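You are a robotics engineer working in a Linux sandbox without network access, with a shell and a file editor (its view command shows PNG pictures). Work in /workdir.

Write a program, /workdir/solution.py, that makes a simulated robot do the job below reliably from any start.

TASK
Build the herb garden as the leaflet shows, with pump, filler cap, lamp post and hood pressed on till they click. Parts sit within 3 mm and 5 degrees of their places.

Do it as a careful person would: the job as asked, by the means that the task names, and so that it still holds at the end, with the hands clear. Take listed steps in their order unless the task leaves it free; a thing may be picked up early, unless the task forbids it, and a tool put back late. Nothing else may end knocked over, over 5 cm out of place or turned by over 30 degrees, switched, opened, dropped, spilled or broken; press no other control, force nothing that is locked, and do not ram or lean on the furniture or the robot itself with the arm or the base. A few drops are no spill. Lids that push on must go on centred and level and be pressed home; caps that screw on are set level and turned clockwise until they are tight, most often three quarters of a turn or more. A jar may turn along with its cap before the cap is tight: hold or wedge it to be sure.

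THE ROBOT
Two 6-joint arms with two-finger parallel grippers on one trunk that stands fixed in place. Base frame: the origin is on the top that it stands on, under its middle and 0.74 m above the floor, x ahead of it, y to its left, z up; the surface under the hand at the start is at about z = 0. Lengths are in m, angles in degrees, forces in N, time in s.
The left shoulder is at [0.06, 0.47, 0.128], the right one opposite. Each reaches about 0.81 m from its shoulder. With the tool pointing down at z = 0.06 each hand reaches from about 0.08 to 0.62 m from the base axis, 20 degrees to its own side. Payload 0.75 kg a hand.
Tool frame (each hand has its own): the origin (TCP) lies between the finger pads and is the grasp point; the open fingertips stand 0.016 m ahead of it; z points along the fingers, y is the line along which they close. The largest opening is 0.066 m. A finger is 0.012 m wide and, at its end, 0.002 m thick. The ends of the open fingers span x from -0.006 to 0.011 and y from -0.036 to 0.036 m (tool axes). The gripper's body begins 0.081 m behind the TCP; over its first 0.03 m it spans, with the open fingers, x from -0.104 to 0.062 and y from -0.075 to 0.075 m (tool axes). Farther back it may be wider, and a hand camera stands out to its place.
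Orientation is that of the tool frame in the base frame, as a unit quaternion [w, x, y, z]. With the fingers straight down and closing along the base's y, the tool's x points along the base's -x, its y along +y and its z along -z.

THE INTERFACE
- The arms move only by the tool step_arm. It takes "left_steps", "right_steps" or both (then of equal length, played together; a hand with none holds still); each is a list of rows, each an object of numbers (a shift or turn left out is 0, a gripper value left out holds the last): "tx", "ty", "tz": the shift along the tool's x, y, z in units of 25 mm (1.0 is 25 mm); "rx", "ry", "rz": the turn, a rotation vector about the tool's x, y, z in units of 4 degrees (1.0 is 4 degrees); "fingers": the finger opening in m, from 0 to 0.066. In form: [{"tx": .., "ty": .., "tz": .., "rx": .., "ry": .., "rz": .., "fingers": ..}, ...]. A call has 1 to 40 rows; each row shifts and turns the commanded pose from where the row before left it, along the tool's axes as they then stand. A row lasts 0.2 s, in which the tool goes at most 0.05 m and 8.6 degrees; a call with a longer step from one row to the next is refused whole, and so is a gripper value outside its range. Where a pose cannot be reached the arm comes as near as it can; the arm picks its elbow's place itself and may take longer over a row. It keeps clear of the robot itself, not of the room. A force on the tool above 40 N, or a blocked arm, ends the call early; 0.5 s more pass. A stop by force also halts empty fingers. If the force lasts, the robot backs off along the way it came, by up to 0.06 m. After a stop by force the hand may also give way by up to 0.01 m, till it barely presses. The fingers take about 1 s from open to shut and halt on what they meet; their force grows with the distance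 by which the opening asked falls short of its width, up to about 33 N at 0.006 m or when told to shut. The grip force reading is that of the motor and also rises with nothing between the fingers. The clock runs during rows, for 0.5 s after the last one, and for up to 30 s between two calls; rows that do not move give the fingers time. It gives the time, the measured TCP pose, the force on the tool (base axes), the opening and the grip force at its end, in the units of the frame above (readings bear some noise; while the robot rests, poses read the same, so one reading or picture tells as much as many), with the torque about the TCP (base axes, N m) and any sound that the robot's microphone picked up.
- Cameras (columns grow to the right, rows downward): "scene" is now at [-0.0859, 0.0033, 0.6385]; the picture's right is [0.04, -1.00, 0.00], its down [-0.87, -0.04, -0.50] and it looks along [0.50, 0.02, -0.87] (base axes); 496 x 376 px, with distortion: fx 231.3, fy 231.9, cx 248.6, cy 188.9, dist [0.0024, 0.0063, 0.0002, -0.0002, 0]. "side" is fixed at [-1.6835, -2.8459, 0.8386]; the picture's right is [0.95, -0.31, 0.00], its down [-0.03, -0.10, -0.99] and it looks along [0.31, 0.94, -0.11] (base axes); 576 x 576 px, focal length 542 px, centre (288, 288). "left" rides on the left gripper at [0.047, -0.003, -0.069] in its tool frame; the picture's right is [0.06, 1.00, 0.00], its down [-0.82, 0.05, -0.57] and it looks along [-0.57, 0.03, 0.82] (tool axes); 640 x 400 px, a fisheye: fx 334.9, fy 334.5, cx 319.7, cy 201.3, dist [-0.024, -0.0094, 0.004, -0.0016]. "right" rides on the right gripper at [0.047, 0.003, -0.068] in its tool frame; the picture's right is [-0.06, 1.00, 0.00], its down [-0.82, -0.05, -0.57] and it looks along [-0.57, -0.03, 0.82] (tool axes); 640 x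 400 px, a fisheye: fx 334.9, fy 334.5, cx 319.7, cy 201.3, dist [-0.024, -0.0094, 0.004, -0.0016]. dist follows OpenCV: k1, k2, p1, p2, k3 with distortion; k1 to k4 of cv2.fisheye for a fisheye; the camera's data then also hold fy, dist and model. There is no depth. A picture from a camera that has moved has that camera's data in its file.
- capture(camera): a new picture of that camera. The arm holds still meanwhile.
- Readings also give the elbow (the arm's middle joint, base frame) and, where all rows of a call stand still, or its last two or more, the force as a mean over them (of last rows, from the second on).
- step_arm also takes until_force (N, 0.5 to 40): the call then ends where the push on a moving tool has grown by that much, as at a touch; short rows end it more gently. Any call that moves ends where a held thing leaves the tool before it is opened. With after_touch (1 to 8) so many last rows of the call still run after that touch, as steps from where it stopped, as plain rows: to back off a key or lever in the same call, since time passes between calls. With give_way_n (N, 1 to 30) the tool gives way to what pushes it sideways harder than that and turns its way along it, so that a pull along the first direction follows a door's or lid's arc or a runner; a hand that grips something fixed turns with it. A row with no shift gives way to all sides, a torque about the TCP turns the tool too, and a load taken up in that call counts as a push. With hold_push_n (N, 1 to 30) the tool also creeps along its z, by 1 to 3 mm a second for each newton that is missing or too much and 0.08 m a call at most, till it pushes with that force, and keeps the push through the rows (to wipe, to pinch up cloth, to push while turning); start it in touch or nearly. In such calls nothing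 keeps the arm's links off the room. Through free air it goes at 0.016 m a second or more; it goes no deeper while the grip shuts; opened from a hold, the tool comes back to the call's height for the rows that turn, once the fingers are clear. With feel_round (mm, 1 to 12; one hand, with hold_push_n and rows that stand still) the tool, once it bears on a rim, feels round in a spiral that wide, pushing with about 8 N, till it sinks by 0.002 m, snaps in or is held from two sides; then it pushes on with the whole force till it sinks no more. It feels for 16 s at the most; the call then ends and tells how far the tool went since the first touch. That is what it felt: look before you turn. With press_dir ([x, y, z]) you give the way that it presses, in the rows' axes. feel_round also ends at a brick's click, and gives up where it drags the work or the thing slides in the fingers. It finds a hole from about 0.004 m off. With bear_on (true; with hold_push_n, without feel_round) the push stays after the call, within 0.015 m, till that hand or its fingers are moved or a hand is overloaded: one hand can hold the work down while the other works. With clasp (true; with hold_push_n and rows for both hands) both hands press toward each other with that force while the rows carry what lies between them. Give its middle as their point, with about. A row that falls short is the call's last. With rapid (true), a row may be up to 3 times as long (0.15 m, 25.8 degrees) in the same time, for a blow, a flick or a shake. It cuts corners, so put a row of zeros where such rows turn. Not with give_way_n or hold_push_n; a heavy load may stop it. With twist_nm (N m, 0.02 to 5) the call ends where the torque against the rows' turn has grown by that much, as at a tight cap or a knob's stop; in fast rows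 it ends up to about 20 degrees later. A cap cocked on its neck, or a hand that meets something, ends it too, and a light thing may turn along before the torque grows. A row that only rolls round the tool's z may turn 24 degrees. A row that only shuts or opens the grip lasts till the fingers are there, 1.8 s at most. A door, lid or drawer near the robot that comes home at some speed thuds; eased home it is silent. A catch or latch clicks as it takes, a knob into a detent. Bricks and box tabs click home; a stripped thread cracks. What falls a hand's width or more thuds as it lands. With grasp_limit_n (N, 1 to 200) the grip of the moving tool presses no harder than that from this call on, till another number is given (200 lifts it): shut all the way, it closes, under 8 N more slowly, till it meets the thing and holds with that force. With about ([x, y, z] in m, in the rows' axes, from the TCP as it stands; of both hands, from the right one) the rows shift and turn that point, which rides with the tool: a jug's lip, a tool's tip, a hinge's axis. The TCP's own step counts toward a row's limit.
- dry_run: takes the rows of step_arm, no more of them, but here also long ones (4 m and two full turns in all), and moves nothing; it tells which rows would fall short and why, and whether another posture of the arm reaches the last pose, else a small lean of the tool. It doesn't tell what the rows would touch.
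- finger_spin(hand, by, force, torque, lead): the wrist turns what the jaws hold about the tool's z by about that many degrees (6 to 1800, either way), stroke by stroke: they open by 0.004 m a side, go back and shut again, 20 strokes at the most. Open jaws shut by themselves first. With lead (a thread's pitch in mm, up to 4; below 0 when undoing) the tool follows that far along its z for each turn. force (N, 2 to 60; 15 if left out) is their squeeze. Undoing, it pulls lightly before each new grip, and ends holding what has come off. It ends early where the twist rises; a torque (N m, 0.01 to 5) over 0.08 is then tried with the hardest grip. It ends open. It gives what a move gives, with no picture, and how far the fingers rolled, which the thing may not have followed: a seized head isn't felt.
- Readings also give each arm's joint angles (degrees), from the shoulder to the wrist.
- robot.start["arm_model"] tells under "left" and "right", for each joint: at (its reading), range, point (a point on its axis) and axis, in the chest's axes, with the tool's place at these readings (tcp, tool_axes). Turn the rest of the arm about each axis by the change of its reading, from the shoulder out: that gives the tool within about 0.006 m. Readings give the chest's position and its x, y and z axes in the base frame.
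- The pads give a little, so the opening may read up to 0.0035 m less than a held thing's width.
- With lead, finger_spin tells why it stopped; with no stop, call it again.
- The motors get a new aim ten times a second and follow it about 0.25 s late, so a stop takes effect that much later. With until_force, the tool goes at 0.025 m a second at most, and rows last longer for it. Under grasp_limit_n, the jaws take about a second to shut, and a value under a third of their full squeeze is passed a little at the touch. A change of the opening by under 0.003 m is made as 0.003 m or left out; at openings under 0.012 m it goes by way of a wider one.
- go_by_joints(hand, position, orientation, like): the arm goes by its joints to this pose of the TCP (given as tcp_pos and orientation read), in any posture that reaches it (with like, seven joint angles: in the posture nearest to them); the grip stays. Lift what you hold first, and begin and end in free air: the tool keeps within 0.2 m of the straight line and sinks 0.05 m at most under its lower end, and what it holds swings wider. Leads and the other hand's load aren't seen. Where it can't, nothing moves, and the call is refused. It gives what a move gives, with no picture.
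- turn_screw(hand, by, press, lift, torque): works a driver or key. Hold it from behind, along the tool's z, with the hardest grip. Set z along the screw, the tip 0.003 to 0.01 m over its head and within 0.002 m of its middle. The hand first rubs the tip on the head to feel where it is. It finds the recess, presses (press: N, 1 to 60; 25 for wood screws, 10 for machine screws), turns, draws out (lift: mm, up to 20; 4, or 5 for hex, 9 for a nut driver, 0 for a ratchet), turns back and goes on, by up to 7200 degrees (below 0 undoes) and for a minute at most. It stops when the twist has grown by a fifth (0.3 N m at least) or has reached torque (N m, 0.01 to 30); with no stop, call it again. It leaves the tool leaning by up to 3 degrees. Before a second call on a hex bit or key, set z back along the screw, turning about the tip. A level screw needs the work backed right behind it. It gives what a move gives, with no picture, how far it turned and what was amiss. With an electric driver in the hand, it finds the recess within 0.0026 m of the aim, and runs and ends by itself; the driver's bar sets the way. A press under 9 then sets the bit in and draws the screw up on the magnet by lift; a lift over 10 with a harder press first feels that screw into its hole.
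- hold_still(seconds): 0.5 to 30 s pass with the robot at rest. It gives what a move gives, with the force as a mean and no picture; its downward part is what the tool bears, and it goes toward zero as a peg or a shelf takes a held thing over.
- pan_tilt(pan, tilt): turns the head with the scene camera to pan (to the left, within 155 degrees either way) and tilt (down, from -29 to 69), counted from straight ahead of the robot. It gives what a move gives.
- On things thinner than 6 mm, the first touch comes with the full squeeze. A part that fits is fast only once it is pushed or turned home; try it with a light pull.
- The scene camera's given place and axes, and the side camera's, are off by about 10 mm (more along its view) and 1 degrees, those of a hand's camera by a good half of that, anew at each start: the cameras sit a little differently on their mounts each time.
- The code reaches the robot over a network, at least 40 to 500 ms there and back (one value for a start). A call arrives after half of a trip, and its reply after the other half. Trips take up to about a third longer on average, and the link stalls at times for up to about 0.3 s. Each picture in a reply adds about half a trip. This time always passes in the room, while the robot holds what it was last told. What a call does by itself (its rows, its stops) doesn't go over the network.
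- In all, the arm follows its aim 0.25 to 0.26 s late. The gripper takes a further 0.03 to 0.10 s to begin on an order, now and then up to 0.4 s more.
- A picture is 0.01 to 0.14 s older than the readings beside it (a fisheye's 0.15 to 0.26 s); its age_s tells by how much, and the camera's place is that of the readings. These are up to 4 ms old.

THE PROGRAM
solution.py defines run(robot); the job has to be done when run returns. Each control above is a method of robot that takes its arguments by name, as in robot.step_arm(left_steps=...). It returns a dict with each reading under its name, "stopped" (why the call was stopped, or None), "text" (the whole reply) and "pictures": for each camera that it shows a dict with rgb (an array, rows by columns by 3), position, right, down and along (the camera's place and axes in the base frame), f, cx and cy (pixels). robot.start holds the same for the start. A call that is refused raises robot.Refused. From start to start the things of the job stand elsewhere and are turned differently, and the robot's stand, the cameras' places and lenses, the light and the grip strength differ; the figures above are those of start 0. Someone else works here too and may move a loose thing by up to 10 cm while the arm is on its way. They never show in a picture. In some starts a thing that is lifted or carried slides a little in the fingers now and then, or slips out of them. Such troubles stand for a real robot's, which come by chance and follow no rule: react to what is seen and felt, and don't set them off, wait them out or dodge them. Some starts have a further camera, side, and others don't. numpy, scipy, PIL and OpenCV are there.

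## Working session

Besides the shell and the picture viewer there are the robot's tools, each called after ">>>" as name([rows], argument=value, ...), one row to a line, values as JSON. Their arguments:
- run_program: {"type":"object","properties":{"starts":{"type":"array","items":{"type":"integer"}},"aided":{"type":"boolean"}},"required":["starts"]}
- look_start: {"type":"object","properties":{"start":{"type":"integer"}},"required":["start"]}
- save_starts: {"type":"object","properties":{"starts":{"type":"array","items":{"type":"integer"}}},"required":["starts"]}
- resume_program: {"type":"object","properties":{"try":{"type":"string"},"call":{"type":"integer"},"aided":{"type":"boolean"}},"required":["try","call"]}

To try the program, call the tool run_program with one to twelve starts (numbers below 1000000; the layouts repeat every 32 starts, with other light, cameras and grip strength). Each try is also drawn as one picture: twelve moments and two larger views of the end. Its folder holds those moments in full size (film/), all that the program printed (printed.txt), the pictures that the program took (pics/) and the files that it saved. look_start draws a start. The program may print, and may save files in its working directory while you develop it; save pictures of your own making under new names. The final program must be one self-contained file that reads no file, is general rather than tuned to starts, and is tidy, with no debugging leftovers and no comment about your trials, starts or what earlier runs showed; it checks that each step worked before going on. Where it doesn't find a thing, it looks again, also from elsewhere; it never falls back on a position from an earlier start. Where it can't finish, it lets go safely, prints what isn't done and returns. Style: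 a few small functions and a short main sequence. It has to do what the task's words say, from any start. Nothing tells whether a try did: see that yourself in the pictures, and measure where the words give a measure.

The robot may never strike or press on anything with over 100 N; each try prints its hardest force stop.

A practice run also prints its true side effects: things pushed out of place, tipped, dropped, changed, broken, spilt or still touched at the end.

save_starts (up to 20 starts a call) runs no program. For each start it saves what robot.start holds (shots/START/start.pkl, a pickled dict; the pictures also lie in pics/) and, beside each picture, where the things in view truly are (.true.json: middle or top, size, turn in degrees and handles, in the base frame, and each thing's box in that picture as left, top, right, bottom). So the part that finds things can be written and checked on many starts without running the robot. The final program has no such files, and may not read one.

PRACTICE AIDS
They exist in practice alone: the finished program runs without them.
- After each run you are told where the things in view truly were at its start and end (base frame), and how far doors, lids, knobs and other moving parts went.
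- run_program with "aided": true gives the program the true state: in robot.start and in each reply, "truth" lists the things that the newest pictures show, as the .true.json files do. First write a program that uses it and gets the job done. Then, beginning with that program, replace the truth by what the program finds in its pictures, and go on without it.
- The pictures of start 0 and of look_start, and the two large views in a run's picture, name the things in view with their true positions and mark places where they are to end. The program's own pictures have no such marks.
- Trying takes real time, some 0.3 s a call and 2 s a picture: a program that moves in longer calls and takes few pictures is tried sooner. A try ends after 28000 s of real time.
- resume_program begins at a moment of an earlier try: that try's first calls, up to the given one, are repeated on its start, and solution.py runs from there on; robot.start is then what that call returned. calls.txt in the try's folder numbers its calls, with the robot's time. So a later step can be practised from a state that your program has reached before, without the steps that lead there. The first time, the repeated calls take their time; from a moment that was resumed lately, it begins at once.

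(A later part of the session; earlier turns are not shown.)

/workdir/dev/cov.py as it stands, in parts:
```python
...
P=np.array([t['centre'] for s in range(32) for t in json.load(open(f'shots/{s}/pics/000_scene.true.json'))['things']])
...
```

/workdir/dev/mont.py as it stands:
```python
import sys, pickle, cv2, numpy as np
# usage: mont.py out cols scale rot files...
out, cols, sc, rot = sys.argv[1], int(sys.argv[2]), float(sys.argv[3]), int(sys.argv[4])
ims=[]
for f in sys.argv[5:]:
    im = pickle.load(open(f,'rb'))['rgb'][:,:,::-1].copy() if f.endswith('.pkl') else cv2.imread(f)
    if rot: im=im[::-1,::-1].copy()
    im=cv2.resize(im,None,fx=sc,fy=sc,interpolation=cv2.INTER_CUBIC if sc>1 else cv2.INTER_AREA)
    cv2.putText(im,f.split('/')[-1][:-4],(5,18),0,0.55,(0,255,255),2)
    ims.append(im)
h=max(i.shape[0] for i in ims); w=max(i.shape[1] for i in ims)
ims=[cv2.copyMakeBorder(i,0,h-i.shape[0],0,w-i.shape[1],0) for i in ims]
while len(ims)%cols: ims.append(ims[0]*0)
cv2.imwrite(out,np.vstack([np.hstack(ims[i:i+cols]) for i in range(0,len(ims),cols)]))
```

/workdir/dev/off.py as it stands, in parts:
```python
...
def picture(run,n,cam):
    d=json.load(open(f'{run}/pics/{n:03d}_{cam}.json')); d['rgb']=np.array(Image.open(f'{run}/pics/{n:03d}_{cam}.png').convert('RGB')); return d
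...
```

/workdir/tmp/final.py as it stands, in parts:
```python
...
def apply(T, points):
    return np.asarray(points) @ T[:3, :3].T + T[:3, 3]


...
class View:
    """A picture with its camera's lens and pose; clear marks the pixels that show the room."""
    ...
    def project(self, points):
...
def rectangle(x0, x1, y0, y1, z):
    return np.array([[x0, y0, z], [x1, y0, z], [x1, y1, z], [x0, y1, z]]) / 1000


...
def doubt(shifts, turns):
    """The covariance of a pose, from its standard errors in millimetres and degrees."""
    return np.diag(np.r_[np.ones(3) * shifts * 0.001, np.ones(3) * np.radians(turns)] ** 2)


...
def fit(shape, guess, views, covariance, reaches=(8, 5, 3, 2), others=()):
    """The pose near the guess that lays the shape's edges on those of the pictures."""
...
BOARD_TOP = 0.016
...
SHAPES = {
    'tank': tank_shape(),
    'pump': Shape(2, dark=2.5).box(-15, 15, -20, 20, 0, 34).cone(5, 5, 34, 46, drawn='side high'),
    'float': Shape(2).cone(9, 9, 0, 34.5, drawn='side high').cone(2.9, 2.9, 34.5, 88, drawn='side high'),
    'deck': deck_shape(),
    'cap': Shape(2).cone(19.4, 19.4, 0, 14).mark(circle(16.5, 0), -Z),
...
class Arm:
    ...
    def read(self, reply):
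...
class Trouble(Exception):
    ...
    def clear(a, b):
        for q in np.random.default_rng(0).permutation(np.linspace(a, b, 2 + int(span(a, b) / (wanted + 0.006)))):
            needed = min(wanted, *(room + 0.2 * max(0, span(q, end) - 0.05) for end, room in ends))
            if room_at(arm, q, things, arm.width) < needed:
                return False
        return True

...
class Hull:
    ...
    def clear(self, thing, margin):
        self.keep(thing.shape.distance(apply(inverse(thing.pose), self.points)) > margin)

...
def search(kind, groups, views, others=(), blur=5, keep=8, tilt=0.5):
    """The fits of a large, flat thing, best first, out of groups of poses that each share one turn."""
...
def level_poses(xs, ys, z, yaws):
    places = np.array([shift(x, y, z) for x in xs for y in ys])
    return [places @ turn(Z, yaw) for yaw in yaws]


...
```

View /workdir/runs/030_start202/film.png

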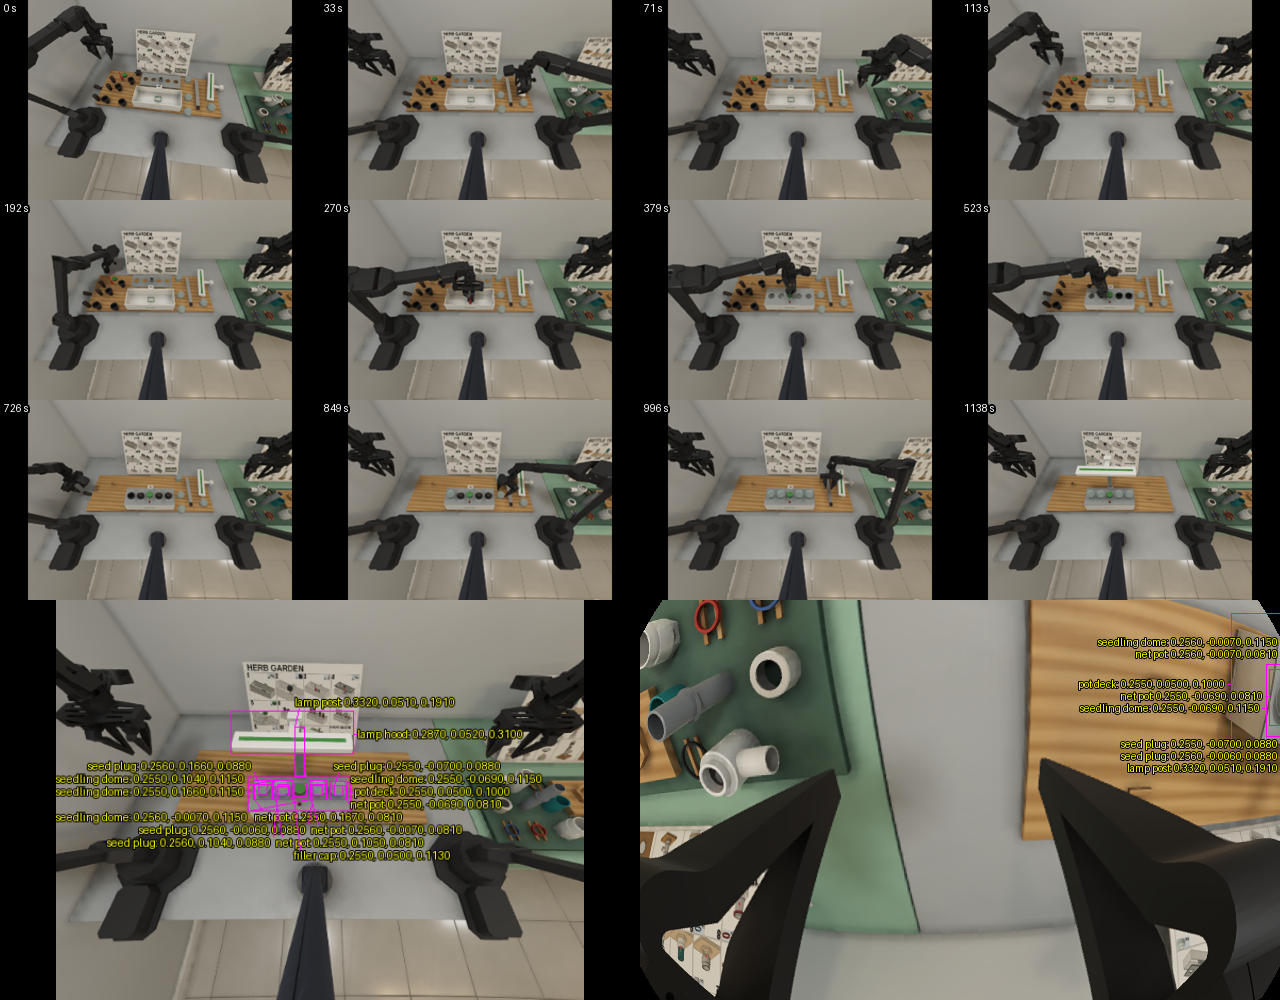

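```bash
cd /workdir; ls runs/030_start202/pics | grep scene; cat > dev/z19.py <<'EOF'
exec(open('/workdir/dev/off.py').read())
ims=[]
for pat in sys.argv[1:]:
 for run in sorted(glob.glob('/workdir/runs/'+pat)):
    s=int(run.split('start')[1]); k=sorted(int(f.split('/')[-1][:3]) for f in glob.glob(run+'/pics/*_scene.png'))[-1]
    d=picture(run,k,'scene'); first=View(d); e=dict(d); e['rgb']=np.array(Image.open(sorted(glob.glob(run+'/film/*'))[-1]).convert('RGB'))[:376,:496]; last=View(e)
    places=np.arange(0.15,0.48,0.012),np.arange(-0.2,0.2,0.012)
    T=search('tank',level_poses(*places,BOARD_TOP,range(-32,33,4)),[first])[0].pose
    T=fit(SHAPES['tank'],T,[first],doubt(15,1.2),(4,3,2,2)).pose
    # picture shift of still things (board) and of the tank's near wall, by correlation
    def moved(P):
        uv=first.project(apply(T,P)); mask=np.zeros(first.clear.shape,np.uint8); cv2.fillPoly(mask,[uv.round().astype(np.int32)],1)
        a,b=[cv2.cvtColor(v.image,cv2.COLOR_RGB2GRAY) for v in(first,last)]
        gx=cv2.Sobel(a,-1,1,0,scale=.125); gy=cv2.Sobel(a,-1,0,1,scale=.125); m=mask>0; t=np.zeros(2)
        for _ in range(8):
            w=cv2.warpAffine(b,np.array([[1,0,t[0]],[0,1,t[1]]]),b.shape[::-1],flags=cv2.INTER_LINEAR|cv2.WARP_INVERSE_MAP)
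            c=np.linalg.lstsq(np.c_[gx[m],gy[m],a[m],np.ones(m.sum())],(a-w)[m],rcond=None)[0]; t+=c[:2]
        J=np.array([first.project(apply(T,P.mean(0)+1e-3*ax))-first.project(apply(T,P.mean(0))) for ax in(X,Y)]).T
        return np.linalg.solve(J,t)
    wall=lambda y0,y1:np.array([[-.062,y0,-.01],[-.062,y1,-.01],[-.062,y1,.06],[-.062,y0,.06]])
    print(s,'left end',moved(wall(.135,.175)),'right end',moved(wall(-.175,-.135)),'board corner',moved(rectangle(-95,-55,395,450,0)))
EOF
python dev/z19.py '030_*' 029_start191
```

```text
000_scene.json
000_scene.png
005_scene.json
005_scene.png
200 left end [ 0.49 -1.94] right end [-3.59  1.8 ] board corner [ -4.86 -11.06]
201 left end [-3.66 -3.58] right end [-17.48  13.24] board corner [-0.43 -2.99]
202 left end [-5.02 -5.81] right end [-9.02  3.51] board corner [-0.11 -1.56]
203 left end [ 1.69 -0.27] right end [-13.95   8.35] board corner [-7.33 -9.94]
204 left end [-4.7  -5.98] right end [-7.47  3.75] board corner [0.96 5.91]
205 left end [-5.7  -5.98] right end [-12.65   6.5 ] board corner [1.89 1.03]
206 left end [-5.48 -5.24] right end [-14.02   9.35] board corner [ -6.51 -21.22]
207 left end [-7.54 -7.83] right end [-8.31  5.68] board corner [ 1.07 -0.27]
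208 left end [-3.45 -4.35] right end [-5.26  5.4 ] board corner [-0.51 -1.17]
209 left end [-9.89 -8.59] right end [-10.02   2.5 ] board corner [0.76 0.76]
210 left end [-9.5  -6.55] right end [-10.53   5.45] board corner [1.95 4.93]
220 left end [-1.13 -2.72] right end [-8.86  7.35] board corner [0.22 1.84]
191 left end [-3.94 -3.89] right end [-11.55  10.64] board corner [1.37 3.19]
```

```bash
cd /workdir; python dev/mont.py tmp/b.png 4 0.62 1 $(ls runs/030_start202/pics/*_right.png | tail -12); ls runs/030_start202/pics/*_right.png | tail -12 | xargs -n1 basename | tr '\n' ' '; ls runs/030_start202/pics/*_left.png | tail -2; cat $(ls runs/030_start202/pics/*_right.json | tail -1)
```

```text
599_right.png 613_right.png 616_right.png 629_right.png 633_right.png 647_right.png 653_right.png 657_right.png 667_right.png 670_right.png 674_right.png 678_right.png runs/030_start202/pics/682_left.png
runs/030_start202/pics/694_left.png
{"position": [0.2536, 0.0262, 0.439], "right": [0.9979, -0.0588, 0.0247], "down": [-0.0602, -0.9963, 0.0616], "along": [0.021, -0.0629, -0.9978], "f": 334.9, "cx": 319.7, "cy": 201.3, "fy": 334.5, "dist": [-0.024, -0.0094, 0.004, -0.0016], "model": "fisheye", "age_s": 0.227}
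```

View /workdir/tmp/b.png

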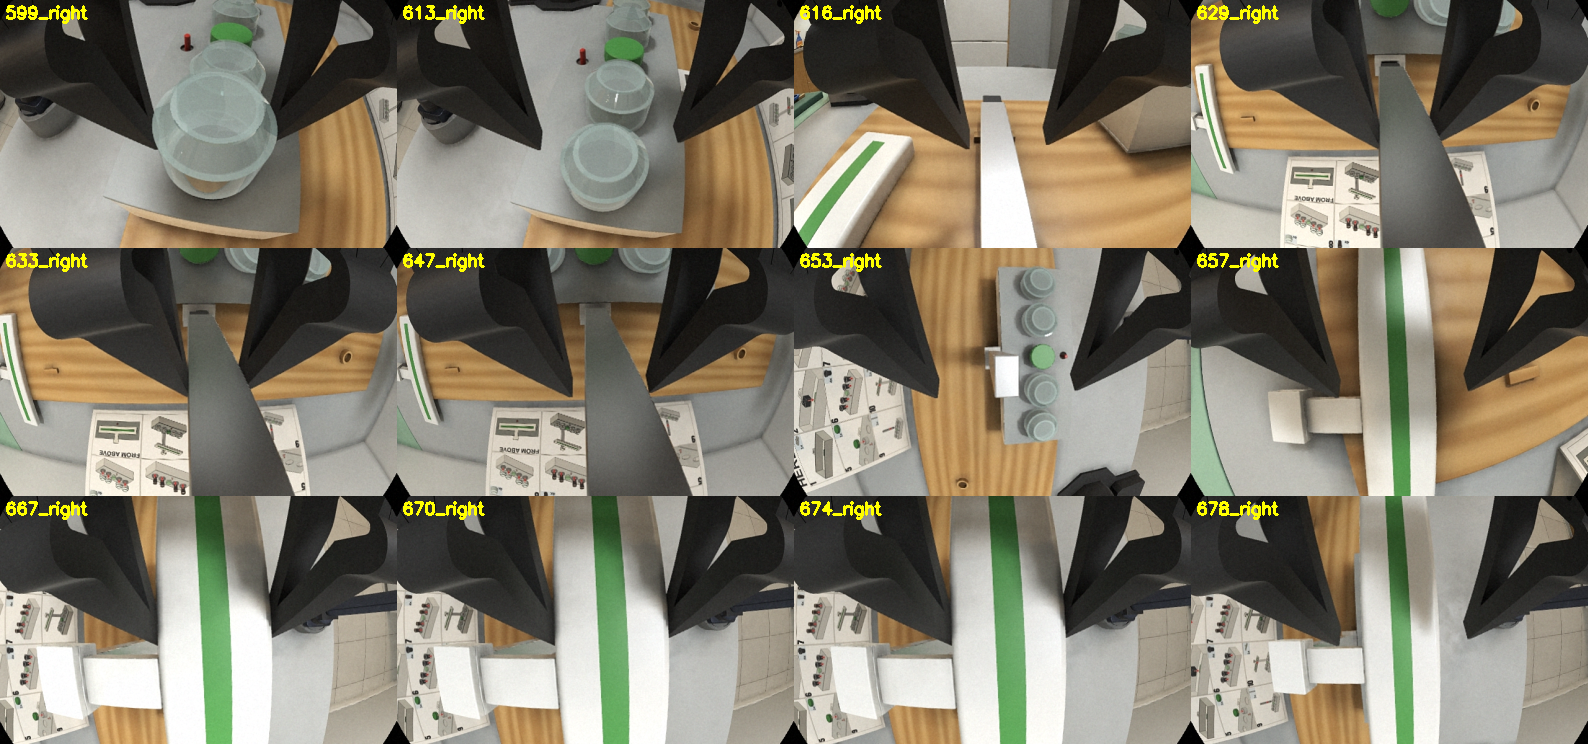

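```bash
cd /workdir && cmp solution.py tmp/solution_030.py && echo same && wc -l solution.py && python -m pyflakes solution.py; grep -nE "open\(|np\.load|pickle|truth|imwrite|\.save\(|start [0-9]|trial|debug" solution.py | head -20; ls runs | tail -15
```

```text
same
1921 solution.py
029_start197
029_start198
029_start199
030_start200
030_start201
030_start202
030_start203
030_start204
030_start205
030_start206
030_start207
030_start208
030_start209
030_start210
030_start220
python3.13: No module named pyflakes
```

```bash
cd /workdir && ls runs/030_start202 && cat runs/030_start202/printed.txt | head -40 && ls runs/030_start202/film && tail -30 runs/030_start202/calls.txt
```

```text
calls.txt
film
film.png
pics
printed.txt
solution.py
Trying again: the pot is not to be seen where it was
The herb garden is built.
00_0s.png
01_33s.png
02_71s.png
03_113s.png
04_192s.png
05_270s.png
06_379s.png
07_523s.png
08_726s.png
09_849s.png
10_996s.png
11_1138s.png
611 1084.4 s step_arm
612 1090.8 s step_arm
613 1090.8 s capture
614 1092.6 s step_arm
615 1093.8 s step_arm
616 1093.8 s capture
617 1095.0 s step_arm
618 1096.6 s step_arm
619 1098.2 s step_arm
620 1098.2 s capture
621 1099.8 s step_arm
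622 1101.0 s step_arm
623 1103.5 s step_arm
624 1103.6 s capture
625 1109.7 s step_arm
626 1115.3 s step_arm
627 1115.3 s capture
628 1116.9 s step_arm
629 1119.3 s step_arm
630 1120.4 s step_arm
631 1121.6 s step_arm
632 1123.4 s step_arm
633 1124.5 s step_arm
634 1125.7 s step_arm
635 1126.8 s step_arm
636 1128.0 s step_arm
637 1130.5 s step_arm
638 1132.1 s step_arm
639 1132.1 s capture
640 1137.7 s step_arm
```

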